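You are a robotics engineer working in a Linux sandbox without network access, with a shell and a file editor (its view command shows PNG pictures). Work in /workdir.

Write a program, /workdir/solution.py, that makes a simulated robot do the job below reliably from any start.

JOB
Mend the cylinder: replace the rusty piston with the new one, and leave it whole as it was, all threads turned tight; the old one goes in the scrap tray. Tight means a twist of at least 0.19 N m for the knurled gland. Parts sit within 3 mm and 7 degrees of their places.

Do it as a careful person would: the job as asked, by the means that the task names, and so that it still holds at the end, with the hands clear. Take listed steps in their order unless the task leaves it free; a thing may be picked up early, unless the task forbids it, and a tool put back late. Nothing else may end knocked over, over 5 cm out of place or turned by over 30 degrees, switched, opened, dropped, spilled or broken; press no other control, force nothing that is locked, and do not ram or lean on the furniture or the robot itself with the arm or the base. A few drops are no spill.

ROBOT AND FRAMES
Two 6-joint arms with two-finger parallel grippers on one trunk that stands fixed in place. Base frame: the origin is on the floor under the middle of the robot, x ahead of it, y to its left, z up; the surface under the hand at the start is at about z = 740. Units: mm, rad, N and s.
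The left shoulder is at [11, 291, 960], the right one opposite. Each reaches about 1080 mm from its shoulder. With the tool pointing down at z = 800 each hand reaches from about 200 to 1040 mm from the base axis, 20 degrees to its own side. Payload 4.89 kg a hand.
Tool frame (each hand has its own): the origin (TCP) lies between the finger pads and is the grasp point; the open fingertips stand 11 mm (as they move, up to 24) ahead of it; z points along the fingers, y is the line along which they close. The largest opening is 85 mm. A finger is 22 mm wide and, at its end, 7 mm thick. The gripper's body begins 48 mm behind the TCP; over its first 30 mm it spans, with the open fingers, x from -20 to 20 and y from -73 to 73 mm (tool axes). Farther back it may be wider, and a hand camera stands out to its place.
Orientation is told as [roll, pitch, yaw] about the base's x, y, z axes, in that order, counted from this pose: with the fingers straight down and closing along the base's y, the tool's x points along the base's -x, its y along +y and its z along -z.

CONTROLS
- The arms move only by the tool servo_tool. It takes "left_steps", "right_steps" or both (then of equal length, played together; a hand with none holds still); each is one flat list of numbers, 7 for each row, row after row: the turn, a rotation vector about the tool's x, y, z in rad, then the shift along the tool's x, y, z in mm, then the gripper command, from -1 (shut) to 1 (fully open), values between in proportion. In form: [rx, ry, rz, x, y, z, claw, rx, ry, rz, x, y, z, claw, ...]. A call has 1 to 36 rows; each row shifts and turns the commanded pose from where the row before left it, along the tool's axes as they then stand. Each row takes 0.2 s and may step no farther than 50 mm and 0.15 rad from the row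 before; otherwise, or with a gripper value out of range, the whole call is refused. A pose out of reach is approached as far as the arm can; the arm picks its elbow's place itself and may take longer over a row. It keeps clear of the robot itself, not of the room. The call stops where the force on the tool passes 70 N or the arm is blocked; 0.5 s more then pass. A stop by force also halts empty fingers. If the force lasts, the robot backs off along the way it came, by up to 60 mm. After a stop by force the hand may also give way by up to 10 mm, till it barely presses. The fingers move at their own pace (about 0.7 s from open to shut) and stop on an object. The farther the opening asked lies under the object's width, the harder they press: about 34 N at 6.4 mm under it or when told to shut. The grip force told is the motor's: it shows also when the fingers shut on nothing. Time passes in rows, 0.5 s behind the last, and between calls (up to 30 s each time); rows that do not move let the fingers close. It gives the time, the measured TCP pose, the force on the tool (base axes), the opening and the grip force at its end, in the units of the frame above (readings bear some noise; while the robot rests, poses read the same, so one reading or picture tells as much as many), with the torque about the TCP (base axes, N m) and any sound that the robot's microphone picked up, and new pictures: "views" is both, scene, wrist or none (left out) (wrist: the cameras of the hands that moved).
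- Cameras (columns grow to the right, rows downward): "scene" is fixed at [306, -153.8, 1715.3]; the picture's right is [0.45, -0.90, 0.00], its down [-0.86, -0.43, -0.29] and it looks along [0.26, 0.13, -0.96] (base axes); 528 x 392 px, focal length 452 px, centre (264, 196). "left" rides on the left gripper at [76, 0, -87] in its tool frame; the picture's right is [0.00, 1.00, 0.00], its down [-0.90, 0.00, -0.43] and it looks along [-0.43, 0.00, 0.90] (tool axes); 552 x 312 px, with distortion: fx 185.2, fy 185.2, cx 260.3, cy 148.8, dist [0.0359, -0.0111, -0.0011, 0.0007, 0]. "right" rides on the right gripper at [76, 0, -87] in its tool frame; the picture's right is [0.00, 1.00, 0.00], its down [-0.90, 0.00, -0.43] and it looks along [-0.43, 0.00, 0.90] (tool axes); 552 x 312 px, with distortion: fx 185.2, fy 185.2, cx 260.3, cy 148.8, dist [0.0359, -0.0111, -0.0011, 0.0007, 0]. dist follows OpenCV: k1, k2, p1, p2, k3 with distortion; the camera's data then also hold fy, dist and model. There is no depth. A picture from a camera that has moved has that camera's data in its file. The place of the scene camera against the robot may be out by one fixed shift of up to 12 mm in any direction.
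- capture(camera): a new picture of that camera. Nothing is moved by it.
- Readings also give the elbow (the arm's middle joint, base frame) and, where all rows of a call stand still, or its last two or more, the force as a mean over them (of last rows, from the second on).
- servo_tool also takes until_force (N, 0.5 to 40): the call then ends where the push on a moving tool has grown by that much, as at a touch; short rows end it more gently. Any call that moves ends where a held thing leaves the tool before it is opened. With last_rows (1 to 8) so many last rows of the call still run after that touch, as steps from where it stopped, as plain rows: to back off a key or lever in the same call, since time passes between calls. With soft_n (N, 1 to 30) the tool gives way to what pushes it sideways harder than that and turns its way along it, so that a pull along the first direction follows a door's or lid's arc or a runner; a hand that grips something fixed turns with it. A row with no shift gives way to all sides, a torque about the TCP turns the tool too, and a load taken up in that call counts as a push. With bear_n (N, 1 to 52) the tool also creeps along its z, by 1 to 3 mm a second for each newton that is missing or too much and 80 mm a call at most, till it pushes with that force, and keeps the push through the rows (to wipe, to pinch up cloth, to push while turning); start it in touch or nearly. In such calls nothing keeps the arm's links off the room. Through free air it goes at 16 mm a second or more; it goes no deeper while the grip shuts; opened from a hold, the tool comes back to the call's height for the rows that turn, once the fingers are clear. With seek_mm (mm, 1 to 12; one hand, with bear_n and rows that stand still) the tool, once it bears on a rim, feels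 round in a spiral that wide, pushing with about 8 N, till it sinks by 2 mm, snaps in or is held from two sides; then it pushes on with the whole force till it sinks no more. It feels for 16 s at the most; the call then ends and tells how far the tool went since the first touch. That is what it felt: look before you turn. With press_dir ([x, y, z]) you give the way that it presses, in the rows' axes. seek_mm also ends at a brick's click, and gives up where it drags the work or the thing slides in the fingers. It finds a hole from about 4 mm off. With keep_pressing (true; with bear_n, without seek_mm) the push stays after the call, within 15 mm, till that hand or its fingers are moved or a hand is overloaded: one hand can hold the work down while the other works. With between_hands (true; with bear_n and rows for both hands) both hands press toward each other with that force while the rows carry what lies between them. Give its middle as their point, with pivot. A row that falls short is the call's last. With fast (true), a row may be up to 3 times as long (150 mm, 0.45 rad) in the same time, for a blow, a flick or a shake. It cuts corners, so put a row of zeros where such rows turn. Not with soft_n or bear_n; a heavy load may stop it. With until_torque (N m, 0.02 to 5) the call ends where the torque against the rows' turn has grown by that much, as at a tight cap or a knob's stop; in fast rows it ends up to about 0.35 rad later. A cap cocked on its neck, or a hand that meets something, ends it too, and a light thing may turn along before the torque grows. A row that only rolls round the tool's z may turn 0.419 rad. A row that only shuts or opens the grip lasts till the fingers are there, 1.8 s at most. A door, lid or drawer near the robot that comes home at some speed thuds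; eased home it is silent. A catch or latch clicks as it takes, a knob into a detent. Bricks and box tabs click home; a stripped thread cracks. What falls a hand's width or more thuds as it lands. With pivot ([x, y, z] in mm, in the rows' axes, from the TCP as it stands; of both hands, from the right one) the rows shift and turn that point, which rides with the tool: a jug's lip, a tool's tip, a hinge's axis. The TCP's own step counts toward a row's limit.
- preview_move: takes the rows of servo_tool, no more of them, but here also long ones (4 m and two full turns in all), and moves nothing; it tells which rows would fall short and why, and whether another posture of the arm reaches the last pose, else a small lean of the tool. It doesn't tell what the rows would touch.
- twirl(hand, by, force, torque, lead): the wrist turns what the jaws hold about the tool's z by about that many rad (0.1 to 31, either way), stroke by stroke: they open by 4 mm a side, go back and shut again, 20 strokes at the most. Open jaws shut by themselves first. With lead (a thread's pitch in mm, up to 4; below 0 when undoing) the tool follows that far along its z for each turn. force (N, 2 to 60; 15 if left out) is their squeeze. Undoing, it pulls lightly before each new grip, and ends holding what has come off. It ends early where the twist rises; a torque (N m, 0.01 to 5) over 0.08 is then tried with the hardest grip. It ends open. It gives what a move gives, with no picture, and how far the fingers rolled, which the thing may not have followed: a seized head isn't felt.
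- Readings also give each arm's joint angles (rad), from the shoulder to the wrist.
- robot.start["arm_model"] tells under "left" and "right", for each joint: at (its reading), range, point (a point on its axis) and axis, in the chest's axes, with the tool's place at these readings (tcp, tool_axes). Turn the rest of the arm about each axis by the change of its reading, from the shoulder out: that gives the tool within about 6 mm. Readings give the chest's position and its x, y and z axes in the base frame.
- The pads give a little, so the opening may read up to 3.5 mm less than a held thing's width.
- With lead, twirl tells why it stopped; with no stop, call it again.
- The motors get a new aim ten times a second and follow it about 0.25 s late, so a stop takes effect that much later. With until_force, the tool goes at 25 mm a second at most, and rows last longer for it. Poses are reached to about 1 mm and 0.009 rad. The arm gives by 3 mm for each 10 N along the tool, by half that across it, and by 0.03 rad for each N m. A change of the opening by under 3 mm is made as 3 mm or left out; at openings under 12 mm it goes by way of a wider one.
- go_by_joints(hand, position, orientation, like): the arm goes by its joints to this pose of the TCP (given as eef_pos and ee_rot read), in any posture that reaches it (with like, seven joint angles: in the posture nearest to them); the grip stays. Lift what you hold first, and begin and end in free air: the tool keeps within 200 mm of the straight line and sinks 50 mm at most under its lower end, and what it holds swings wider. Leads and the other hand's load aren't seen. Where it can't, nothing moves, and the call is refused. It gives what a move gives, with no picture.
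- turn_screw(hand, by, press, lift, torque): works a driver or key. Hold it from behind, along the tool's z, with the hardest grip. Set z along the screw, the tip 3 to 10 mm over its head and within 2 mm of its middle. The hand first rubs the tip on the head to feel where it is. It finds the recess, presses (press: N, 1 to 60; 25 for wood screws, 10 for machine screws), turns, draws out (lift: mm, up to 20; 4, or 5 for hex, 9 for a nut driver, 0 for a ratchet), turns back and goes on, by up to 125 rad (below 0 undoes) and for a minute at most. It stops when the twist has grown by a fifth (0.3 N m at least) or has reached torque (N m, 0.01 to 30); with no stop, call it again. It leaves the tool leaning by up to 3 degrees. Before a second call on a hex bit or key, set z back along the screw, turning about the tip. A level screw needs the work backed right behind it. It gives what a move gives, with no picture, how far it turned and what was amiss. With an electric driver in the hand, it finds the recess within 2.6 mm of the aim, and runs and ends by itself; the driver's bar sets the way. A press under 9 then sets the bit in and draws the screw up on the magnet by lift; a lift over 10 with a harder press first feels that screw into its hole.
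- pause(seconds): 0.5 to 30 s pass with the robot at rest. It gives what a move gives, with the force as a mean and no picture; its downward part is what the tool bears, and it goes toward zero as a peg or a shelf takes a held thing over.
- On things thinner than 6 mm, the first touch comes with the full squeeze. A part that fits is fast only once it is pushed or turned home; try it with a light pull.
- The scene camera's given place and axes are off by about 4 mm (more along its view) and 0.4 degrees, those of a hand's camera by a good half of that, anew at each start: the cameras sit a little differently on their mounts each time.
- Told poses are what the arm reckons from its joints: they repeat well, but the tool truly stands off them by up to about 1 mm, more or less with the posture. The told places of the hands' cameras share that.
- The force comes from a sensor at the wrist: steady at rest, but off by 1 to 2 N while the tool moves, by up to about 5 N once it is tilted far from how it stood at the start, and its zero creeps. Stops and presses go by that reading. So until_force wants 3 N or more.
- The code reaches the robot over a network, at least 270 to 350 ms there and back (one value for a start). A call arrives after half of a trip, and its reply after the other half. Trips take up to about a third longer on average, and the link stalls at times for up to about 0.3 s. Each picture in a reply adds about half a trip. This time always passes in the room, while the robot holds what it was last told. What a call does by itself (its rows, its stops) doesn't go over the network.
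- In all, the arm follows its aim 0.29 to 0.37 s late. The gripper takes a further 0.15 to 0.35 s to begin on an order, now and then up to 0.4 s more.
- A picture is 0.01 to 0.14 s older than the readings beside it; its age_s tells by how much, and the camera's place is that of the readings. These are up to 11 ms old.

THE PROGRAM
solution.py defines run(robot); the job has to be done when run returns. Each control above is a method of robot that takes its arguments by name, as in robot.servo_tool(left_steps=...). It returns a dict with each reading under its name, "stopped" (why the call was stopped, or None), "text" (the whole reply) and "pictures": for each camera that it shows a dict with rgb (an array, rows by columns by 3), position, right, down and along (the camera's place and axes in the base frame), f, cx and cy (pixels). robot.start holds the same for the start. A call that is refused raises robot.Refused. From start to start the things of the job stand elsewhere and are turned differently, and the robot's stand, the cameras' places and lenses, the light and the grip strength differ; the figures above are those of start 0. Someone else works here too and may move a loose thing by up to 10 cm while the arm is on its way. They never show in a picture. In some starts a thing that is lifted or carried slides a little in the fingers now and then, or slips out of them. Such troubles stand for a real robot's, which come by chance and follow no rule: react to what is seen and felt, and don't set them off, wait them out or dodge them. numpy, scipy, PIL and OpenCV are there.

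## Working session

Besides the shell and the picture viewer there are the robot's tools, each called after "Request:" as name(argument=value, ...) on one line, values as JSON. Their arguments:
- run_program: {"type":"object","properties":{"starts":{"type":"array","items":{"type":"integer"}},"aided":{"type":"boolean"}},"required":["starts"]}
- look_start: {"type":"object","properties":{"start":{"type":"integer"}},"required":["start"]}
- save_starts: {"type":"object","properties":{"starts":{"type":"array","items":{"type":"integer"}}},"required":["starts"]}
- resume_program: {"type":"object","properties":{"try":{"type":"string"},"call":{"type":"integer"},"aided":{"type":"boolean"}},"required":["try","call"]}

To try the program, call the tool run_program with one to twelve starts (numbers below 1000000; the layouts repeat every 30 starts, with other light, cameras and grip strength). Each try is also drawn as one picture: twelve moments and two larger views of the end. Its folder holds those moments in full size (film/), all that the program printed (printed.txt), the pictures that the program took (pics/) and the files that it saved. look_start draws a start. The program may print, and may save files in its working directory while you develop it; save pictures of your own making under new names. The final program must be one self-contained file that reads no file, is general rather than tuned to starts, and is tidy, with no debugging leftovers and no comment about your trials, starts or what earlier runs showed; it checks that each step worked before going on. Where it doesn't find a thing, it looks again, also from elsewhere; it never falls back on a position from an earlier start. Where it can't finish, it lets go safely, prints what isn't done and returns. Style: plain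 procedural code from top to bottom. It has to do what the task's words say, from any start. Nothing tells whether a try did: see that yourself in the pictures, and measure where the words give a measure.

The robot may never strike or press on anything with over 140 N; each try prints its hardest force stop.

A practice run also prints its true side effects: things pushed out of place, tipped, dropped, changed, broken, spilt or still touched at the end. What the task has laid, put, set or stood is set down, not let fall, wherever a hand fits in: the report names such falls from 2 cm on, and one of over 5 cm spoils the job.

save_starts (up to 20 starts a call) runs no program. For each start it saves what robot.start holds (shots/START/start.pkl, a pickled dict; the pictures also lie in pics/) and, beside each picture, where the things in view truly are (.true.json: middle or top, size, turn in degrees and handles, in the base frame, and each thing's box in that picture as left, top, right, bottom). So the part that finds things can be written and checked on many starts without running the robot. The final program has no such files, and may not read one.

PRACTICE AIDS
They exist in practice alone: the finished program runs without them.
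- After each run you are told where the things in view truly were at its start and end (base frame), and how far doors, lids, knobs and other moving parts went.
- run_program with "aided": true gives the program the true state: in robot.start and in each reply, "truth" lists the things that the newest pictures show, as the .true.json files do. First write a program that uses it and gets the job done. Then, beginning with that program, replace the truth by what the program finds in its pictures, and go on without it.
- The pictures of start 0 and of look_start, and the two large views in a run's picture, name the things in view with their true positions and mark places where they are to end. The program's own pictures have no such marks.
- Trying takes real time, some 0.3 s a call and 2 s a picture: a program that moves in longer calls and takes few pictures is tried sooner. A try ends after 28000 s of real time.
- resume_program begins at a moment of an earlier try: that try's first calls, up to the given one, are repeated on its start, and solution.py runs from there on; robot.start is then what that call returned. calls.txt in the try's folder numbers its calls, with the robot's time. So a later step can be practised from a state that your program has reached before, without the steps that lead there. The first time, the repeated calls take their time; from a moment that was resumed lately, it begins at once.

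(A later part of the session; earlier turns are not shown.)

```bash
cd /workdir && cat dev/a_vision.py
```

```text
"""Mend the air cylinder: swap the rusty piston for the new one.

The right hand does the work and its camera does the looking. The guard and the gland come
off and are set aside, the pistons are swapped, the stop sleeve moves over to the new piston,
the gland and the guard go back on, and the rusty piston goes in the scrap tray.

A "place" is [x, y, z, yaw, tilt] of the middle of a thing's foot. Units: mm, rad, N, N m.
"""
import cv2
import numpy as np
from scipy.ndimage import map_coordinates
from scipy.spatial.distance import cdist
from scipy.spatial.transform import Rotation as Rot

TABLE = 740.0
TRAVEL = 935.0                      # height at which an empty hand clears all the parts
SHOULDER = np.array([60.0, -420.0])
LOOKOUTS = [(470, -40, 1130), (520, -260, 1070), (480, 170, 1070), (370, -80, 1070), (640, -40, 1080)]
DOWN = np.diag([-1.0, 1.0, -1.0])
X, Y, Z, YAW, TILT = np.eye(5)
LEAN = np.pi / 6                    # a hand that leans this much gets past a rod and reaches farther
THREAD = 18.7                       # turn of the gland from resting on the barrel to tight
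TIGHT = 0.31                        # twist to end on: the 0.19 asked for, thread friction and a margin
SEEN = 0.28                         # least contrast that counts as seeing a thing

hand = {}                           # the right hand: its readings, its aim and what it holds
where = {}                          # loose thing -> place
riding = {}                         # part -> (what it sits on, height above that one's foot)


class Stuck(Exception):
    """A step could not be done."""


class Dropped(Exception):
    """The held part has left the fingers."""


# ---------------------------------------------------------------- shapes

def prism(corners, bottom, top, colour):
    """Edge samples of an upright prism: point, normals of the two faces that meet there, weight."""
    ahead = np.roll(corners, -1, axis=0)
    width = np.linalg.norm(ahead - corners, axis=1)
    ones = np.ones(len(corners))
    side = np.cross(np.c_[ahead - corners, 0 * ones], [0, 0, 1]) / width[:, None]
    behind = np.roll(side, 1, axis=0)
    bend = np.maximum(np.linalg.norm(np.cross(side, behind), axis=1), 0.1)
    edges = [np.c_[(corners + ahead) / 2, z * ones, side, np.outer(ones, [0, 0, up]), width]
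             for z, up in ((bottom, -1), (top, 1))]
    levels = int(np.ceil((top - bottom) / 8))
    pitch = (top - bottom) / levels
    edges += [np.c_[corners, (bottom + pitch * (level + 0.5)) * ones, side, behind, pitch / bend]
              for level in range(levels)]
    return np.vstack(edges), colour


def drum(radius, bottom, top, colour=None):
    angles = np.arange(24) * np.pi / 12
    return prism(radius * np.c_[np.cos(angles), np.sin(angles)], bottom, top, colour)


def block(length, width, height, colour):
    corners = np.array([[-1, -1], [1, -1], [1, 1], [-1, 1], [-1, -1]]) * [length / 2, width / 2]
    sides = [np.linspace(a, b, 10, endpoint=False) for a, b in zip(corners, corners[1:])]
    return prism(np.vstack(sides), 0, height, colour)


# Solids without a colour are too much like the mat to be seen; they count only as obstacles.
SHAPES = {
    "barrel": [block(84.5, 68.5, 10, "dull"), drum(23, 76, 88, "dull"), drum(23, 10, 76)],
    "tray": [block(97, 168, 30, "red")],
    "guard": [drum(9.4, 1.5, 22, "red")],
    "gland": [drum(12.8, 22, 30, "yellow"), drum(28, 1, 20, "dark")],
    "sleeve": [drum(13.7, 1, 19.5, "yellow")],
    "rusty piston": [drum(20, 4, 20, "dull"), drum(5.4, 40, 125.5, "rust")],
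    "new piston": [drum(18.8, 18.5, 19.5, "white"), drum(20, 1, 18, "dull"), drum(6, 20, 126)],
}

# width: across the grip; grip: height of the TCP above the part's foot; opening: to get round it;
# slide: how far it can slide down in the fingers and still be held;
# entry, seat: height of its foot above the table where it meets the cylinder and where it is let go.
PARTS = {
    "guard": dict(width=19, grip=27, opening=45, slide=20, entry=148, seat=130),
    "gland": dict(width=56, grip=28, opening=78, slide=15, entry=138, seat=80.5),
    "sleeve": dict(width=28, grip=30, opening=48, slide=18, entry=148, seat=81),
    "rusty piston": dict(width=12, grip=95, opening=45, slide=55, entry=88, seat=22),
    "new piston": dict(width=12, grip=95, opening=45, slide=55, entry=88, seat=22),
}


def turn_of(place):
    return Rot.from_euler("ZY", place[..., 3:]).as_matrix()


def place_of(name):
    if name not in riding:
        return where[name]
    carrier, height = riding[name]
    place = place_of(carrier)
    return place + np.r_[height * turn_of(place)[:, 2], 0, 0]


def base_of(name):
    """The loose thing that a part sits on, or else the part itself."""
    return base_of(riding[name][0]) if name in riding else name


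def look_of(name):
    """The coloured solids of a thing and of the parts that show on it."""
    shape = [solid for solid in SHAPES[name] if solid[1]]
    if name == "barrel" and "gland" in riding:
        shape = shape[:1]
    for part, (carrier, height) in riding.items():
        if carrier == name and "piston" not in part:
            shape += [(edges + height * np.eye(10)[2], colour) for edges, colour in SHAPES[part]]
    return shape


def obstacles(*but):
    """Points on all known things, without the named ones and what sits on them."""
    names = [name for name in [*where, *riding] if name not in but and base_of(name) not in but]
    return np.vstack([edges[:, :3] @ turn_of(place_of(name)).T + place_of(name)[:3]
                      for name in names for edges, _ in SHAPES[name]] + [np.zeros(3)])


# ---------------------------------------------------------------- seeing

def ramp(value, low, high):
    return np.clip((value - low) / (high - low), 0, 1)


def colours(rgb):
    """Soft colour masks. They are taken against the green mat, which cancels cast and exposure."""
    image = rgb.astype(np.float32) + 3
    r, g, b = image.transpose(2, 0, 1)
    greenness = np.where(g > 50, g * g / (r * b), 0)
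    mat = np.median(image[greenness >= np.percentile(greenness, 65)], axis=0)
    r, g, b = (image / mat).transpose(2, 0, 1)
    warm, cool, light = (r - g) / (r + g), (b - g) / (b + g), (r + g + b) / 3
    solid = ramp(np.hypot(warm, cool), 0.025, 0.085)
    masks = {
        "solid": solid,
        "dull": solid * ramp(warm, 0.45, 0.33),
        "white": solid * ramp(light, 1.1, 1.7),
        "dark": ramp(light, 0.8, 0.3),
        "red": ramp(warm, 0.25, 0.48) * ramp(cool, -0.35, -0.2),
        "yellow": ramp(cool, -0.15, -0.4) * ramp(warm, 0.5, 0.4),
        "rust": ramp(warm, 0.08, 0.25) * ramp(warm, 0.55, 0.45) * ramp(cool, 0.0, -0.1),
    }
    return {name: cv2.GaussianBlur(mask, (0, 0), 1.1) for name, mask in masks.items()}


def look(robot):
    picture = robot.capture(camera="right")["pictures"]["right"]
    return {**picture, **colours(picture["rgb"])}


def pixels(view, points):
    x, y, z = ((points - view["position"]) @ np.c_[view["right"], view["down"], view["along"]]).T
    x, y = x / np.maximum(z, 1), y / np.maximum(z, 1)
    k1, k2, p1, p2, k3 = view["dist"]
    rr = np.minimum(x * x + y * y, 4)
    scale = 1 + rr * (k1 + rr * (k2 + rr * k3))
    u = view["cx"] + view["f"] * (x * scale + 2 * p1 * x * y + p2 * (rr + 2 * x * x))
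    v = view["cy"] + view["fy"] * (y * scale + 2 * p2 * x * y + p1 * (rr + 2 * y * y))
    return np.array([v, u]) - 0.5


def shade(view, colour, points):
    """How much of a colour the picture shows at these points; nan outside the picture."""
    return map_coordinates(view[colour], pixels(view, points), order=1, cval=np.nan)


def contrast(view, shape, places, band=0.0):
    """For each place, how much more of its colours lies just inside the shape's outline than outside."""
    turns = turn_of(places)
    eyes = np.einsum("nji,nj->ni", turns, view["position"] - places[:, :3])
    total = 0
    for edges, colour in shape:
        points, first, second, length = edges[:, :3], edges[:, 3:6], edges[:, 6:9], edges[:, 9]
        a = (points * first).sum(1) - eyes @ first.T
        b = (points * second).sum(1) - eyes @ second.T
        n, i = np.nonzero(a * b < 0)        # outline: one face looks toward the eye, the other away
        distance = np.linalg.norm(points[i] - eyes[n], axis=1)
        out = np.abs(b[n, i, None]) * first[i] + np.abs(a[n, i, None]) * second[i]
        size = np.linalg.norm(out, axis=1)
        out *= (np.maximum(band, 1.4 * distance / view["f"]) / size)[:, None]
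        out = np.einsum("nij,nj->ni", turns[n], out)
        at = np.einsum("nij,nj->ni", turns[n], points[i]) + places[n, :3]
        step = np.nan_to_num(shade(view, colour, at - out) - shade(view, colour, at + out))
        weight = length[i] * size / distance
        total += np.bincount(n, weight * step, len(places)) / np.bincount(n, weight, len(places))
    return total / len(shape)


def fit(views, shape, place, spans):
    """The best place within about these spans of a guess, and its contrast."""
    grid = np.stack(np.meshgrid(*[np.linspace(-1, 1, 5)] * len(spans)), -1).reshape(-1, len(spans)) @ spans
    for scale in 0.55 ** np.arange(7):
        places = place + scale * grid
        scores = np.mean([contrast(view, shape, places, 3 * scale) for view in views], axis=0)
        place = places[scores.argmax()]
    return place, scores.max()


def spans_of(name):
    return [7 * X, 7 * Y] + ([] if name in PARTS else [0.12 * YAW])


def search(views, name, near=None):
    """The best place for a thing that stands on the table: anywhere, or not far from near."""
    shape = look_of(name)
    spots = np.mgrid[250:880:5, -480:440:5].reshape(2, -1).T
    if near is not None:
        spots = spots[np.linalg.norm(spots - near[:2], axis=1) < 140]
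    edges, colour = shape[0]
    middles = np.c_[spots, np.full(len(spots), TABLE + edges[:, 2].mean())]
    hits = [shade({**view, colour: cv2.dilate(view[colour], np.ones((5, 5)))}, colour, middles) > 0.4 for view in views]
    spots = spots[np.sum(hits, axis=0) > (len(views) - 1) / 2]
    yaws = [0] if name in PARTS else np.arange(14) * np.pi / 14
    places = np.array([[x, y, TABLE, yaw, 0] for x, y in spots for yaw in yaws])
    if not len(places):
        return None, 0.0
    scores = np.concatenate([sum(contrast(view, shape, chunk, 4) for view in views)
                             for chunk in np.array_split(places, 1 + len(places) // 2000)])
    found = []
    for _ in range(4):
        best = places[scores.argmax()]
        found.append(fit(views, shape, best, spans_of(name)))
        scores[np.linalg.norm(places[:, :2] - best[:2], axis=1) < 20] = -1
    return max(found, key=lambda item: item[1])


def sight(view, name):
    """Where a view shows a thing: at its known place or else not far from it. None if it doesn't."""
    place, score = fit([view], look_of(name), where[name], spans_of(name))
    if score < 0.4:
        other, rival = search([view], name, near=where[name])
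        if rival > score + 0.08:
            place, score = other, rival
    return place if score > SEEN else None
```

```bash
cd /workdir && cat dev/b_motion.py dev/c_job.py
```

```text
# ---------------------------------------------------------------- moving

def attitude(yaw, lean=0.0):
    """Tool axes; a positive lean tips the fingers forward and brings the camera down."""
    return Rot.from_euler("ZY", [yaw, -lean]).as_matrix() @ DOWN


def note(reply):
    """Take in a reply. The aim, from which rows count, is kept within the arm's play of the reading."""
    point = np.array(reply["right_eef_pos"], float)
    axes = Rot.from_euler("xyz", reply["right_ee_rot"]).as_matrix() @ DOWN
    stray = Rot.from_matrix(hand.get("aim_axes", axes) @ axes.T).as_rotvec()
    aim_axes = Rot.from_rotvec(np.clip(stray, -0.006, 0.006)).as_matrix() @ axes
    middle = reply["right_joint angles"][0]         # yaw at the middle of the wrist's travel
    yaw = np.arctan2(-aim_axes[0, 1], aim_axes[1, 1])
    hand.update(point=point, axes=axes, aim_axes=aim_axes, middle=middle,
                aim=point + np.clip(hand.get("aim", point) - point, -0.7, 0.7),
                yaw=middle + (yaw - middle + np.pi) % (2 * np.pi) - np.pi, lean=np.arcsin(-axes[2, 0]),
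                push=reply["right_wrist_force"][2], twist=reply["right_torque"][2],
                opening=reply["right_opening"])


def play(robot, rows, **options):
    """Run rows of [turn, shift]; gives why they were stopped, or None."""
    for first in range(0, len(rows), 36):
        batch = np.array(rows[first:first + 36], float)
        steps = np.c_[batch, np.full(len(batch), hand["jaws"] / 42.5 - 1)]
        reply = robot.servo_tool(right_steps=steps.ravel().tolist(), views="none", **options)
        for row in batch:
            hand["aim"] = hand["aim"] + hand["aim_axes"] @ row[3:]
            hand["aim_axes"] = hand["aim_axes"] @ Rot.from_rotvec(row[:3]).as_matrix()
        note(reply)
        if hand["held"] and ("left the tool" in (reply["stopped"] or "")
                             or hand["opening"] < PARTS[hand["held"]]["width"] - 6):
            raise Dropped
        if reply["stopped"]:
            return reply["stopped"]
    return None


def move(robot, point, yaw=None, lean=None, step=30.0, **options):
    """Go in a straight line; tells whether the touch that options ask for ended it."""
    if yaw is None:
        yaw, lean = hand["yaw"], hand["wanted_lean"]
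    goal = np.r_[point, yaw, lean]
    hand["wanted_lean"] = lean
    for _ in range(2):
        start = np.r_[hand["aim"], hand["yaw"], hand["lean"]]
        count = max(np.linalg.norm((goal - start)[:3]) / step, np.abs(goal - start)[3:].sum() / 0.13, 1)
        at, axes, rows = hand["aim"], hand["aim_axes"], []
        for pose in np.linspace(start, goal, int(np.ceil(count)) + 1)[1:]:
            turned = attitude(*pose[3:])
            rows.append(np.r_[Rot.from_matrix(axes.T @ turned).as_rotvec(), axes.T @ (pose[:3] - at)])
            at, axes = pose[:3], turned
        stopped = play(robot, rows, **options)
        if stopped and not options:
            raise Stuck(f"the arm was stopped ({stopped})")
        if stopped or np.linalg.norm(hand["point"] - point) < 2:
            return bool(stopped)
    if np.linalg.norm(hand["point"] - point) > 6:
        raise Stuck("a place is out of the arm's reach")
    return False


def shift_up(robot, by, **options):
    return move(robot, hand["aim"] + [0, 0, by], **options)


def roll(robot, by, **options):
    """Turn the upright hand about its axis, anticlockwise as seen from above."""
    count = max(int(np.ceil(abs(by) / 0.3)), 1)
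    return play(robot, [np.zeros(6)] * (3 if options else 0) + [[0, 0, -by / count, 0, 0, 0]] * count, **options)


def jaws(robot, opening):
    hand["jaws"] = opening
    play(robot, [np.zeros(6)])


def hover(robot, spot, yaw, lean=0.0):
    """Rise above all that is in the way and bring the hand, or the foot of what it holds, over a spot."""
    things = obstacles(hand["held"])
    in_way = cdist(things[:, :2], np.linspace(hand["aim"][:2], spot, 40)).min(axis=1) < 50
    hang = PARTS[hand["held"]]["grip"] + PARTS[hand["held"]]["slide"] if hand["held"] else 0
    height = max(TRAVEL, things[in_way, 2].max(initial=TABLE) + hang + 6)
    if hand["aim"][2] < height - 2:
        shift_up(robot, height - hand["aim"][2], step=15)
    move(robot, np.r_[spot - (attitude(yaw, lean) @ hand["hold"])[:2], height], yaw, lean)


def foot():
    """Where the foot of the held part is."""
    return hand["point"] + hand["axes"] @ hand["hold"]


def lower(robot, height, force=5.0):
    """Lower the held part's foot to a height, the last stretch slowly; tells whether it touched."""
    drop = foot()[2] - height
    if drop > 30 and shift_up(robot, 26 - drop, until_force=force):
        return True
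    return shift_up(robot, height - foot()[2], step=2, until_force=force)


def roomy_yaw(point, hold, lean, opening, *ignored):
    """The yaw nearest to straight ahead at which the hand, holding something at a point, has room."""
    balls = np.array([[x, side * y, z, radius] for side in (-1, 1) for x, y, z, radius in (
        (0, opening / 2 + 2, 10, 12), (0, opening / 2 + 12, -20, 16), (0, 52, -60, 22), (0, 15, -65, 22),
        (0, 0, -120, 45), (0, 0, -190, 55), (76, 20, -95, 26))])
    things = obstacles(*ignored)

    def merit(yaw):
        centres = point + (balls[:, :3] - hold) @ attitude(yaw, lean).T
        return min((cdist(centres, things) - balls[:, 3:]).min(), 15) - abs(yaw)

    return max(np.arange(-1.5, 2.3, 0.25), key=merit)


# ---------------------------------------------------------------- finding things

def look_from(robot, point):
    """A view of the table from high up."""
    if hand["aim"][2] < TRAVEL + 60:
        shift_up(robot, TRAVEL + 60 - hand["aim"][2])
    if not hand["held"]:
        hand["jaws"] = 85
    move(robot, np.array(point, float), 0.0, 0.0, step=45)
    return look(robot)


def look_round(robot, names, first=0):
    """Search the whole table for things, from one lookout after another."""
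    best = dict.fromkeys(names, SEEN)
    for point in np.roll(LOOKOUTS, -first, axis=0):
        view = look_from(robot, point)
        for name in names:
            place, score = search([view], name)
            if score > best[name]:
                best[name], where[name] = score, place
        if min(best.values()) > 0.48:
            return
    for name in names:
        if best[name] == SEEN:
            raise Stuck(f"the {name} is nowhere to be seen")


def locate(robot, name):
    """Measure a thing's place from two opposite sides, which cancels the errors of the camera."""
    for attempt in range(6):
        guess = where[name]
        hover(robot, guess[:2], -np.pi / 2)
        one = sight(look(robot), name)
        roll(robot, np.pi)
        two = sight(look(robot), name)
        if one is None or two is None or np.linalg.norm((one - two)[:2]) > 20:
            if two is None or attempt % 2:
                look_round(robot, [name], attempt)
            else:
                where[name] = two
            continue
        where[name] = np.r_[(one + two)[:3] / 2, two[3:]]
        if np.linalg.norm((where[name] - guess)[:2]) < 12:
            return
    raise Stuck(f"the {name} can't be made out")


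def free_spot(robot):
    """Look the table over, note what has been moved, and choose a clear spot near the cylinder."""
    view = look_from(robot, LOOKOUTS[0])
    for name in where:
        place = sight(view, name)
        if place is not None and np.linalg.norm((place - where[name])[:2]) > 20:
            where[name] = place
    grid = np.mgrid[280:800:5, -460:400:5]
    spots = grid.reshape(2, -1).T
    clear = shade(view, "solid", np.c_[spots, np.full(len(spots), TABLE)]) < 0.6
    clear &= cdist(spots, obstacles()[::4, :2]).min(axis=1) > 5
    room = 5 * cv2.distanceTransform(np.pad(clear.reshape(grid.shape[1:]), 1).astype(np.uint8), cv2.DIST_L2, 5)
    merit = np.minimum(room[1:-1, 1:-1].ravel(), 80) - 0.08 * np.linalg.norm(spots - where["barrel"][:2], axis=1)
    merit[np.linalg.norm(spots - SHOULDER, axis=1) > 780] = -np.inf
    return spots[merit.argmax()].astype(float)


# ---------------------------------------------------------------- handling parts

def grasp(robot, name, lean=0.0):
    """Shut the fingers on a part where it stands or sits."""
    part = PARTS[name]
    hold = attitude(0, lean).T @ [10 * np.sin(lean), 0, -part["grip"]]
    for _ in range(3):
        hand["jaws"] = part["opening"]
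        locate(robot, base_of(name))
        point = place_of(name)[:3]
        yaw = roomy_yaw(point, hold, lean, part["opening"], base_of(name))
        point = point - attitude(yaw, lean) @ hold
        hand["jaws"] = part["opening"]
        hover(robot, point[:2], yaw, lean)
        if not move(robot, point, until_force=6):
            jaws(robot, 0)
            if abs(hand["opening"] - part["width"]) < 4:
                return
            jaws(robot, part["opening"])
    raise Stuck(f"the {name} can't be gripped")


def take(robot, name, lean=0.0):
    grasp(robot, name, lean)
    where[name] = place_of(name)
    riding.pop(name, None)
    hand.update(held=name, hold=hand["axes"].T @ (where[name][:3] - hand["point"]) * [1, 0, 1])


def release(robot, height=None):
    """Open the fingers: the part stands on the table, or sits on the barrel at a height."""
    name = hand["held"]
    where[name] = np.r_[foot()[:2], TABLE, 0, 0]
    if height:
        del where[name]
        riding[name] = ("barrel", height)
    hand.update(held=None, hold=np.zeros(3))
    jaws(robot, PARTS[name]["opening"])


def set_down(robot, spot, lean=0.0):
    name = hand["held"]
    hover(robot, spot, roomy_yaw(np.r_[spot, TABLE], hand["hold"], lean, PARTS[name]["opening"], name), lean)
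    if not lower(robot, TABLE - 15) or foot()[2] > TABLE + PARTS[name]["slide"] + 4:
        raise Stuck(f"the {name} can't be set down")
    release(robot)


def set_aside(robot, name):
    for _ in range(5):
        try:
            spot = free_spot(robot)
            take(robot, name)
            set_down(robot, spot)
            return
        except Dropped:
            find_dropped(robot)
    raise Stuck(f"the {name} keeps slipping")


def insert(robot, lean):
    """Lower the held part into or onto the cylinder, feeling round for the way; tells whether it is home."""
    name = hand["held"]
    part = PARTS[name]
    locate(robot, "barrel")
    axis = where["barrel"][:2]
    yaw = roomy_yaw(np.r_[axis, TABLE + part["seat"]], hand["hold"], lean, part["opening"], name, "barrel")
    hover(robot, axis, yaw, lean)
    along, across = attitude(yaw)[:2, 0], attitude(yaw)[:2, 1]
    above = hand["aim"].copy()
    for a, b in ((0, 0), (2, 0), (-2, 0), (0, 2), (0, -2), (4, 0), (-4, 0)):
        move(robot, np.r_[above[:2] + a * along + b * across, hand["aim"][2]], yaw, lean)
        if lower(robot, TABLE + part["entry"] - 8, 7) or lower(robot, TABLE + part["seat"] - 12):
            if foot()[2] - TABLE - part["seat"] < part["entry"] - part["seat"] - 8:
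                return True
        else:
            return False
        shift_up(robot, 24)
    return False


def install(robot, name, lean=0.0):
    for _ in range(5):
        try:
            take(robot, name, lean)
            origin = where[name][:2]
            if insert(robot, lean):
                release(robot, 42 if name == "sleeve" else PARTS[name]["seat"])
                return
            set_down(robot, origin, lean)
        except Dropped:
            find_dropped(robot)
    raise Stuck(f"the {name} won't go in")


def find_dropped(robot):
    name = hand["held"]
    print(f"The {name} slipped out of the fingers.")
    where[name] = np.r_[foot()[:2], TABLE, 0, 0]
    over_barrel = np.linalg.norm((where[name] - where["barrel"])[:2]) < 5
    hand.update(held=None, hold=np.zeros(3))
    jaws(robot, 85)
    if over_barrel:
        del where[name]
        riding[name] = ("barrel", PARTS[name]["seat"])


# ---------------------------------------------------------------- the thread

def regrip(robot, yaw, height):
    """Let go of the gland, wind the wrist to a yaw and grip again; gives the twist read while free."""
    if hand["push"] > 3:
        play(robot, [[0, 0, 0, 0, 0, -0.45 * hand["push"]]])
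    if hand["opening"] < 64:
        jaws(robot, 70)
    move(robot, np.r_[where["barrel"][:2], TABLE + height + PARTS["gland"]["grip"]], step=5)
    roll(robot, yaw - hand["yaw"])
    zero = hand["twist"]
    jaws(robot, 0)
    if abs(hand["opening"] - PARTS["gland"]["width"]) > 4:
        raise Stuck("the gland isn't between the fingers")
    return zero


def unscrew(robot):
    """Undo the gland. The barrel stands free, so the hand presses it on the table while it turns."""
    grasp(robot, "gland")
    zero = hand["twist"]
    for _ in range(4):
        roll(robot, 0.4, bear_n=20)
        if abs(hand["twist"] - zero) < 0.17:
            break
    else:
        raise Stuck("the gland doesn't come loose")
    for stroke in range(7):
        regrip(robot, hand["middle"] - 2.6, 76.5 + min(1.2 * stroke, 4))
        roll(robot, 5.2, bear_n=5)
        if stroke >= 3:
            regrip(robot, 0.0, PARTS["gland"]["seat"])
            fast = shift_up(robot, 8, step=2, until_force=7)
            shift_up(robot, -12, step=2, until_force=5 + 6 * fast)
            if not fast:
                riding["gland"] = ("barrel", PARTS["gland"]["seat"])
                jaws(robot, PARTS["gland"]["opening"])
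                return
    raise Stuck("the gland doesn't come off its thread")


def screw_tight(robot):
    """Run the gland down in long strokes, then tighten it in small steps."""
    turned = 0.0
    for stroke in range(4):
        regrip(robot, hand["middle"] + 2.4, PARTS["gland"]["seat"] - 1.1 * stroke)
        start = hand["yaw"]
        stopped = roll(robot, -(THREAD - 0.7) / 4, bear_n=6, until_torque=0.13)
        turned += start - hand["yaw"]
        if stopped:
            break
    for stroke in range(5):
        zero = regrip(robot, hand["middle"] + 2.4, 77)
        twists = [0, 0]
        while hand["yaw"] > hand["middle"] - 2.4:
            step = 0.07 if twists[-1] > 0.1 else 0.14
            play(robot, [[0, 0, step, 0, 0, 0], np.zeros(6), np.zeros(6)], bear_n=13)
            turned += step
            twists.append(hand["twist"] - zero)
            if twists[-1] > TIGHT or 0.26 < twists[-3] > twists[-1] - 0.02:
                play(robot, [[0, 0, 0, 0, 0, -0.45 * hand["push"]]])
                jaws(robot, PARTS["gland"]["opening"])
                riding["gland"] = ("barrel", 76)
                if turned < THREAD - 4:
                    raise Stuck("the gland went tight before it was home")
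                return
    raise Stuck("the gland doesn't get tight")


# ---------------------------------------------------------------- the job

def scrap(robot, name):
    for _ in range(5):
        try:
            take(robot, name, LEAN)
            for _ in range(4):
                spot = where["tray"][:2]
                hover(robot, spot, np.arctan2(*(spot - SHOULDER)[::-1]), LEAN)
                place = sight(look(robot), "tray")
                if place is None:
                    look_round(robot, ["tray"])
                    continue
                where["tray"] = place
                if np.linalg.norm(place[:2] - spot) < 15:
                    break
            else:
                raise Stuck("the tray can't be made out")
            if not lower(robot, TABLE - 10) or foot()[2] > TABLE + PARTS[name]["slide"] + 8:
                raise Stuck("the tray's floor wasn't felt")
            release(robot)
            return
        except Dropped:
            find_dropped(robot)
    raise Stuck(f"the {name} keeps slipping")


def park_left_arm(robot):
    start = np.array(robot.start["left_eef_pos"], float)
    axes = Rot.from_euler("xyz", robot.start["left_ee_rot"]).as_matrix() @ DOWN
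    row = np.r_[0, 0, 0, axes.T @ ([450, 520, 1120] - start) / 16, 1]
    note(robot.servo_tool(left_steps=np.tile(row, 16).tolist(), views="none"))


def run(robot):
    hand.clear()
    where.clear()
    riding.clear()
    hand.update(held=None, hold=np.zeros(3), jaws=85, wanted_lean=0.0)
    riding.update({"guard": ("barrel", 130), "gland": ("barrel", 76),
                   "rusty piston": ("barrel", 22), "sleeve": ("rusty piston", 20)})
    park_left_arm(robot)
    try:
        look_round(robot, ["barrel", "new piston", "tray"])
        set_aside(robot, "guard")
        unscrew(robot)
        set_aside(robot, "gland")
        set_aside(robot, "rusty piston")
        install(robot, "new piston")
        install(robot, "sleeve", LEAN)
        install(robot, "gland")
        screw_tight(robot)
        install(robot, "guard")
        scrap(robot, "rusty piston")
        look_from(robot, LOOKOUTS[0])
    except Stuck as trouble:
        print("Not done:", trouble)
```

```bash
cd /workdir && cat dev/hook.py dev/build.sh dev/ds.py dev/ov.py dev/v1.py
```

```text
# ---- dev hook
import sys, pickle, traceback
np.set_printoptions(suppress=True, precision=1, linewidth=200)
TN={'barrel':'cylinder barrel','tray':'scrap tray','new piston':'new piston','guard':'thread guard','gland':'knurled gland','sleeve':'stop sleeve','rusty piston':'rusty piston'}
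_LOG=[]; _K={}; _T={'t':0,'depth':0,'tag':'','calls':0}
def _fmt(a):
    if isinstance(a,np.ndarray): return str(np.round(a,2).tolist())
    if isinstance(a,float): return '%.2f'%a
    if isinstance(a,dict): return ''
    return str(a)
def _trace(name,after=None):
    f=globals()[name]
    def g(*a,**k):
        args=[x for x in a if not hasattr(x,'servo_tool')]
        print('%6.1f #%d'%(_T['t'],_T['calls']),'  '*_T['depth']+name,*map(_fmt,args)); _T['depth']+=1; old=_T['tag']; _T['tag']=name+' '+' '.join(x for x in args if isinstance(x,str))
        try: r=f(*a,**k)
        finally: _T['depth']-=1; _T['tag']=old
        if after: print('           '+'  '*_T['depth'],'->',after(r,*args))
        return r
    globals()[name]=g
def _err(n):
    t=_K.get(TN[n]); p=place_of(n)
    return '%s yaw %.0f'%(p[:3],np.degrees(p[3]))+(' err %s tyaw %s tilt %s'%(p[:2]-t['centre'][:2],t['yaw'],t['tilt']) if t else '')
_note=note
def note(reply):
    _T['t']=reply['clock']; _note(reply)
    h=[l for l in reply['text'].split('\n') if l.startswith('heard')]
    if h: print('           HEARD',h)
_play=play
def play(robot,rows,**o):
    _T['calls']+=-(-len(rows)//36)
    if 'sabotage' in globals(): rows=sabotage(robot,rows,o)
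    r=_play(robot,rows,**o)
    if r or 'bear_n' in o: print('           '+'  '*_T['depth'],'.',(r or '')[:14],o,'p',hand['point'],'foot %.1f'%(foot()[2]-TABLE),'yaw %.2f push %.1f twist %.2f op %.1f'%(hand['yaw'],hand['push'],hand['twist'],hand['opening']))
    return r
def look(robot):
    r=robot.capture(camera='right'); pic=r['pictures']['right']; _T['calls']+=1
    for t in r.get('truth') or []:
        if 'centre' in t: _K[t['name']]=t
    _LOG.append(dict(tag=_T['tag'],pic=pic,known=dict(_K),truth=r.get('truth'),where=dict(where),riding=dict(riding),hand=dict(hand),t=_T['t']))
    if hand['held'] and TN[hand['held']] in [t['name'] for t in r.get('truth') or []]:
        t=_K[TN[hand['held']]]; d=np.r_[t['centre'][:2],t['foot_top_z'][0]]-foot()
        if np.linalg.norm(d)>2.5 and hand['held']!='sleeve': print('           INHAND',hand['held'],d,'tilt',t['tilt'])
    return {**pic,**colours(pic['rgb'])}
_sight=sight
def sight(view,name):
    p=_sight(view,name); s=contrast(view,look_of(name),(where[name] if p is None else p)[None])[0]
    if p is None or s<.42 or np.linalg.norm((p-where[name])[:2])>12: print('           '+'  '*_T['depth'],'sight',name,'pic',len(_LOG)-1,p,'%.2f'%s)
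    return p
for _n in 'set_aside install scrap unscrew screw_tight find_dropped set_down stand_up'.split():
    if _n in globals(): _trace(_n)
_trace('locate',lambda r,n,*a:_err(n)); _trace('free_spot',lambda r:r); _trace('look_round',lambda r,ns,*a:[_err(n) for n in ns])
_trace('take',lambda r,*a:'hold %s yaw %.2f op %.1f'%(hand['hold'],hand['yaw'],hand['opening'])); _trace('insert',lambda r,*a:r)
_run=run
def run(robot):
    out=sys.stdout; sys.stdout=open('log.txt','w',buffering=1)
    try: _run(robot)
    except Exception: traceback.print_exc(file=sys.stdout)
    finally: print('END',_T['t']); pickle.dump(_LOG,open('log.pkl','wb')); sys.stdout=out
#!/bin/sh
cd /workdir; cat dev/a_vision.py dev/b_motion.py dev/c_job.py "$@" > solution.py; python3 -c "import ast;ast.parse(open('solution.py').read())" && wc -l solution.py
import pickle, glob, numpy as np, cv2
def load(p): return pickle.load(open(glob.glob('/workdir/runs/'+p)[0]+'/log.pkl','rb'))
def sheet(items,out,cols=3,scale=1,label=None):
    ims=[]
    for i,e in enumerate(items):
        im=e['pic']['rgb'] if isinstance(e,dict) else e
        im=cv2.resize(np.ascontiguousarray(im),None,fx=scale,fy=scale,interpolation=cv2.INTER_CUBIC)
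        t=label[i] if label else (e['tag'] if isinstance(e,dict) else '')
        cv2.putText(im,t,(4,14),0,.45,(255,255,0),1); ims.append(im)
    H=max(i.shape[0] for i in ims); W=max(i.shape[1] for i in ims); R=-(-len(ims)//cols)
    o=np.zeros((R*H,cols*W,3),np.uint8)
    for k,i in enumerate(ims): o[k//cols*H:k//cols*H+i.shape[0],k%cols*W:k%cols*W+i.shape[1]]=i
    cv2.imwrite(out,o[...,::-1])
import sys; sys.path.insert(0,'dev')
from ds import *; import vis
from scipy.spatial.transform import Rotation as Rot
def outline(view,shape,place,V=vis):
    R=Rot.from_euler('ZY',place[3:]).as_matrix(); eye=R.T@(view['position']-place[:3]); o=[]
    for edges,c in shape:
        p=edges[:,:3]; a=((p-eye)*edges[:,3:6]).sum(1); b=((p-eye)*edges[:,6:9]).sum(1)
        o.append(V.pixels(view,p[a*b<0]@R.T+place[:3])[::-1].T+.5)
    return np.vstack(o)
def crop(view,items,feat=None,half=40,k=4,V=vis):
    pts=np.vstack([outline(view,s,p,V) for s,p in items]); c=np.nan_to_num((pts.max(0)+pts.min(0))/2).round().astype(int)
    im=view['rgb'] if feat is None else np.uint8(np.dstack([view[feat]]*3).clip(0,1)*255)
    im=np.pad(im,((300,300),(300,300),(0,0))); c=np.clip(c,-200,[750,510])
    im=np.ascontiguousarray(im[c[1]+300-half:c[1]+300+half,c[0]+300-half:c[0]+300+half]); im=cv2.resize(im,None,fx=k,fy=k,interpolation=cv2.INTER_CUBIC)
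    for u,v in pts: cv2.circle(im,(int((u-c[0]+half)*k),int((v-c[1]+half)*k)),1,(0,255,255),-1)
    return im
import sys; sys.path.insert(0,'dev')
from ds import *; import a_vision as A, ov
# usage: v1.py run name feat idx...
L=load(sys.argv[1]); name=sys.argv[2]; ims=[]; lab=[]
for i in map(int,sys.argv[4:]):
    e=L[i]; A.where.clear(); A.where.update(e['where']); A.riding.clear(); A.riding.update(e['riding'])
    v={**e['pic'],**A.colours(e['pic']['rgb'])}; sh=A.look_of(name); p,s=A.fit([v],sh,A.where[name],A.spans_of(name))
    print(i,e['tag'],p.round(1),round(s,2),np.round([A.contrast(v,[x],p[None])[0] for x in sh],2))
    ims+=[v['rgb'],ov.crop(v,[(sh,p)],None,52,3,A),ov.crop(v,[(sh,p)],sys.argv[3],52,3,A)]; lab+=['%d %s'%(i,e['tag']),'','']
W=[np.hstack(ims[i:i+3]) for i in range(0,len(ims),3)]
sheet(W,'m0.png',1,1,lab[::3])
```

```bash
cd /workdir && tail -60 runs/014_start4/log.txt; python3 dev/v1.py 014_start4 gland dark 20 21; cp m0.png m1.png;  python3 dev/v1.py 014_start9 gland dark 20 21 24 27
```

```text
 178.4 #67   set_down [540.0, 45.0]
                . stopped in row {'until_force': 5.0} p [539.8  45.1 768.5] foot -0.3 yaw 0.00 push -2.2 twist 0.02 op 55.6
 194.4 #72 set_aside rusty piston
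 194.4 #72   free_spot
              -> [440. -65.]
 199.0 #75   take rusty piston
 199.0 #75     locate barrel
                  sight barrel pic 10 [564.5 -72.  740.    0.2   0. ] 0.40
                  sight barrel pic 11 [573.  -66.5 740.    0.2   0. ] 0.39
                -> [568.8 -69.3 740. ] yaw 11 err [-0.2 -0.3] tyaw -169.0 tilt 0
              -> hold [-0.1  0.  95.4] yaw 0.00 op 11.6
 218.6 #82   set_down [440.0, -65.0]
                . stopped in row {'until_force': 5.0} p [439.8 -64.7 863.9] foot 28.5 yaw 0.00 push 0.4 twist 0.03 op 11.6
 231.7 #86 install new piston
 231.7 #86   take new piston 0.00
 231.7 #86     locate new piston
                -> [ 467.3 -163.1  740. ] yaw 0 err [-0.7  0.9] tyaw -84.0 tilt 0
              -> hold [ 0.1  0.  95.8] yaw 0.00 op 12.0
 252.7 #94   insert 0.00
 252.7 #94     locate barrel
                  sight barrel pic 14 [563.  -73.6 740.    0.2   0. ] 0.31
                  sight barrel pic 15 [573.  -65.6 740.    0.2   0. ] 0.32
                -> [568.  -69.6 740. ] yaw 11 err [-1.  -0.6] tyaw -169.0 tilt 0
                . stopped in row {'until_force': 5.0} p [568.8 -69.1 857.7] foot 21.9 yaw 0.00 push 1.0 twist 0.01 op 12.0
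              -> True
 284.0 #106 install sleeve 0.52
 284.0 #106   take sleeve 0.52
 284.0 #106     locate rusty piston
                -> [439.3 -64.8 740. ] yaw 0 err [-0.7  0.2] tyaw -168.0 tilt 0
              -> hold [11.5 -0.  28.5] yaw 0.00 op 27.2
 308.0 #114   insert 0.52
 308.0 #114     locate barrel
                  sight barrel pic 18 [563.8 -72.3 740.    0.2   0. ] 0.37
                  sight barrel pic 19 [572.9 -65.6 740.    0.2   0. ] 0.34
                -> [568.3 -69.  740. ] yaw 12 err [-0.7  0. ] tyaw -169.0 tilt 0
                . stopped in row {'until_force': 5.0} p [564.7 -67.  848.6] foot 78.2 yaw -0.50 push -4.1 twist 0.07 op 27.2
              -> True
 340.6 #126 install gland
 340.6 #126   take gland 0.00
 340.6 #126     locate gland
                  sight gland pic 21 None 0.09
 350.4 #131       look_round ['gland'] 0
                  -> ['[539.7  37.6 740. ] yaw 0 err [-0.3 -7.4] tyaw -35.0 tilt 0']
                  sight gland pic 24 None 0.06
 364.3 #138       look_round ['gland'] 1
                  -> ['[540.9  34.1 740. ] yaw 0 err [  0.9 -10.9] tyaw -35.0 tilt 0']
                  sight gland pic 27 None 0.06
 378.4 #145       look_round ['gland'] 2
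                  -> ['[540.6  41.7 740. ] yaw 0 err [ 0.6 -3.3] tyaw -35.0 tilt 0']
                  sight gland pic 30 None 0.10
 392.5 #152       look_round ['gland'] 3
                  -> ['[537.9  37.7 740. ] yaw 0 err [-2.1 -7.3] tyaw -35.0 tilt 0']
                  sight gland pic 33 None 0.05
 406.4 #159       look_round ['gland'] 4
                  -> ['[539.7  37.4 740. ] yaw 0 err [-0.3 -7.6] tyaw -35.0 tilt 0']
                  sight gland pic 37 None 0.07
 423.0 #168       look_round ['gland'] 5
                  -> ['[539.9  38.1 740. ] yaw 0 err [-0.1 -6.9] tyaw -35.0 tilt 0']
Not done: the gland can't be made out
END 428.8
20 locate gland [534.7  43.1 740.    0.    0. ] 0.62 [0.7  0.54]
21 locate gland [544.   46.1 740.    0.    0. ] 0.25 [0.42 0.08]
20 locate gland [ 375.4 -353.9  740.     0.     0. ] 0.57 [0.68 0.46]
21 locate gland [ 375.6 -355.5  740.     0.     0. ] 0.27 [0.44 0.1 ]
24 locate gland [ 375.7 -355.4  740.     0.     0. ] 0.28 [0.46 0.1 ]
27 locate gland [ 375.7 -355.5  740.     0.     0. ] 0.29 [0.48 0.1 ]
```

View /workdir/m1.png

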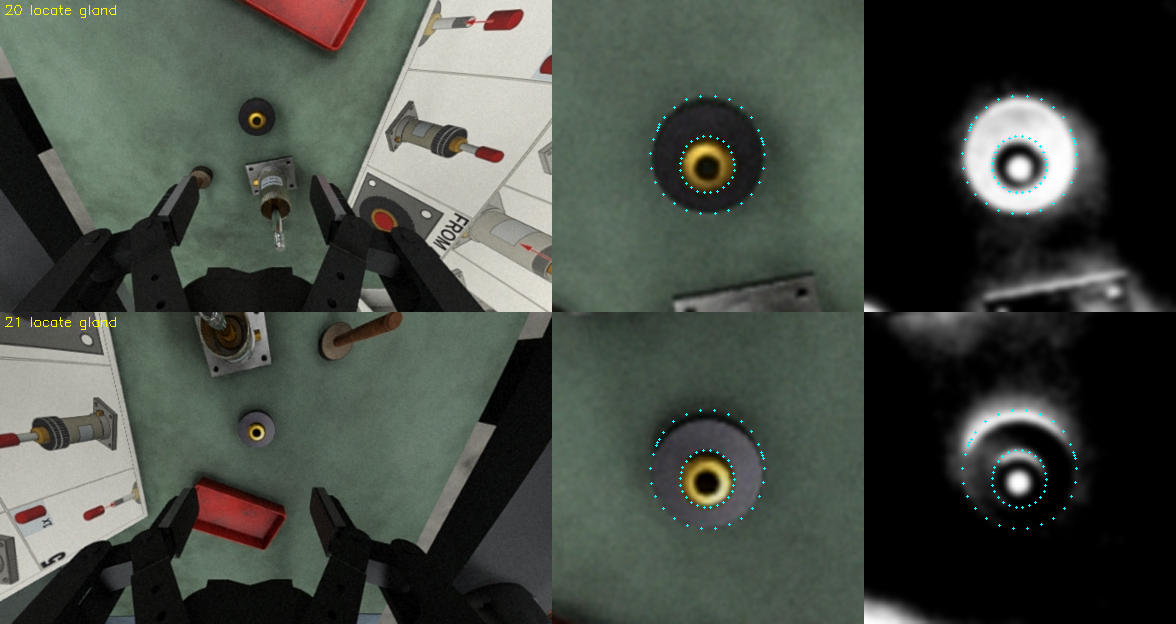

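View /workdir/m0.png

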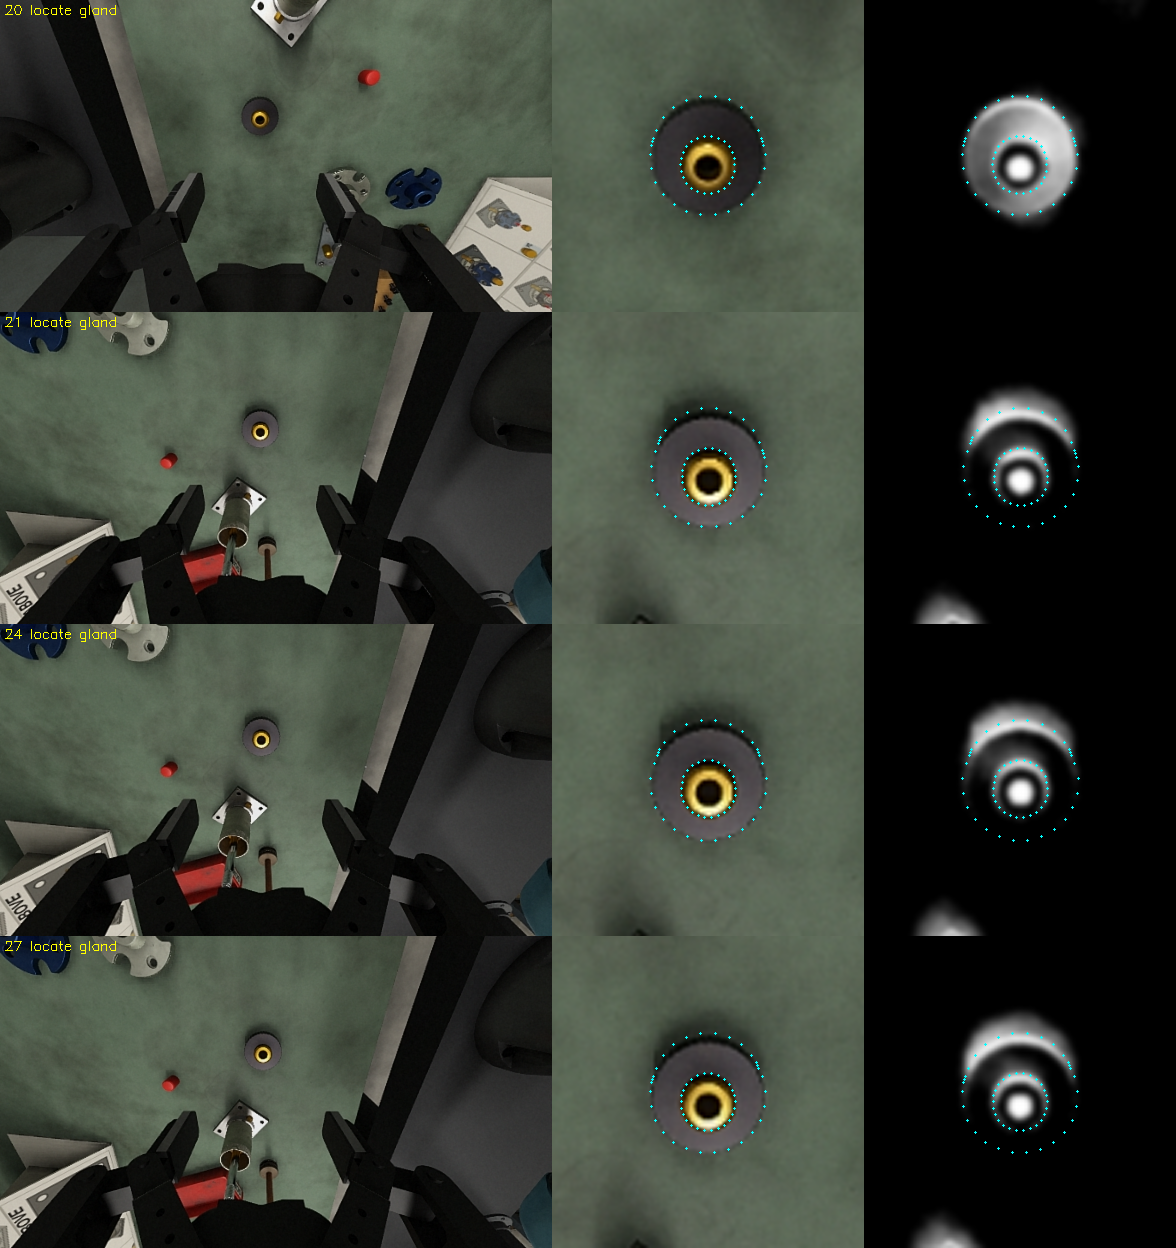

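```bash
cd /workdir && sed -i 's/drum(28, 1, 20, "dark")/drum(28, 1, 20, "dull")/' dev/a_vision.py && python3 dev/v1.py 014_start4 gland dull 20 21; python3 dev/v1.py 014_start9 gland dull 20 21; python3 dev/v1.py 014_start9 barrel dull 14 15 28 29; cp m0.png m1.png;  python3 dev/v1.py 014_start4 barrel dull 10 11 14 15
```

```text
20 locate gland [534.4  43.  740.    0.    0. ] 0.57 [0.7  0.43]
21 locate gland [543.9  47.4 740.    0.    0. ] 0.55 [0.43 0.66]
20 locate gland [ 375.4 -354.3  740.     0.     0. ] 0.63 [0.67 0.58]
21 locate gland [ 375.5 -354.1  740.     0.     0. ] 0.55 [0.45 0.64]
14 locate barrel [ 417.5 -211.4  740.     0.9    0. ] 0.34 [0.53 0.15]
15 locate barrel [ 417.7 -209.1  740.     0.9    0. ] 0.36 [0.54 0.19]
28 locate barrel [ 415.7 -211.6  740.     0.9    0. ] 0.33 [0.48 0.15 0.35]
29 locate barrel [ 415.5 -208.8  740.     0.9    0. ] 0.27 [0.5  0.15 0.15]
10 locate barrel [ 5.645e+02 -7.200e+01  7.400e+02  2.000e-01  0.000e+00] 0.4 [0.49 0.3 ]
11 locate barrel [ 5.73e+02 -6.65e+01  7.40e+02  2.00e-01  0.00e+00] 0.39 [0.52 0.26]
14 locate barrel [ 5.63e+02 -7.36e+01  7.40e+02  2.00e-01  0.00e+00] 0.31 [0.53 0.09]
15 locate barrel [ 5.73e+02 -6.56e+01  7.40e+02  2.00e-01  0.00e+00] 0.32 [0.54 0.1 ]
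```

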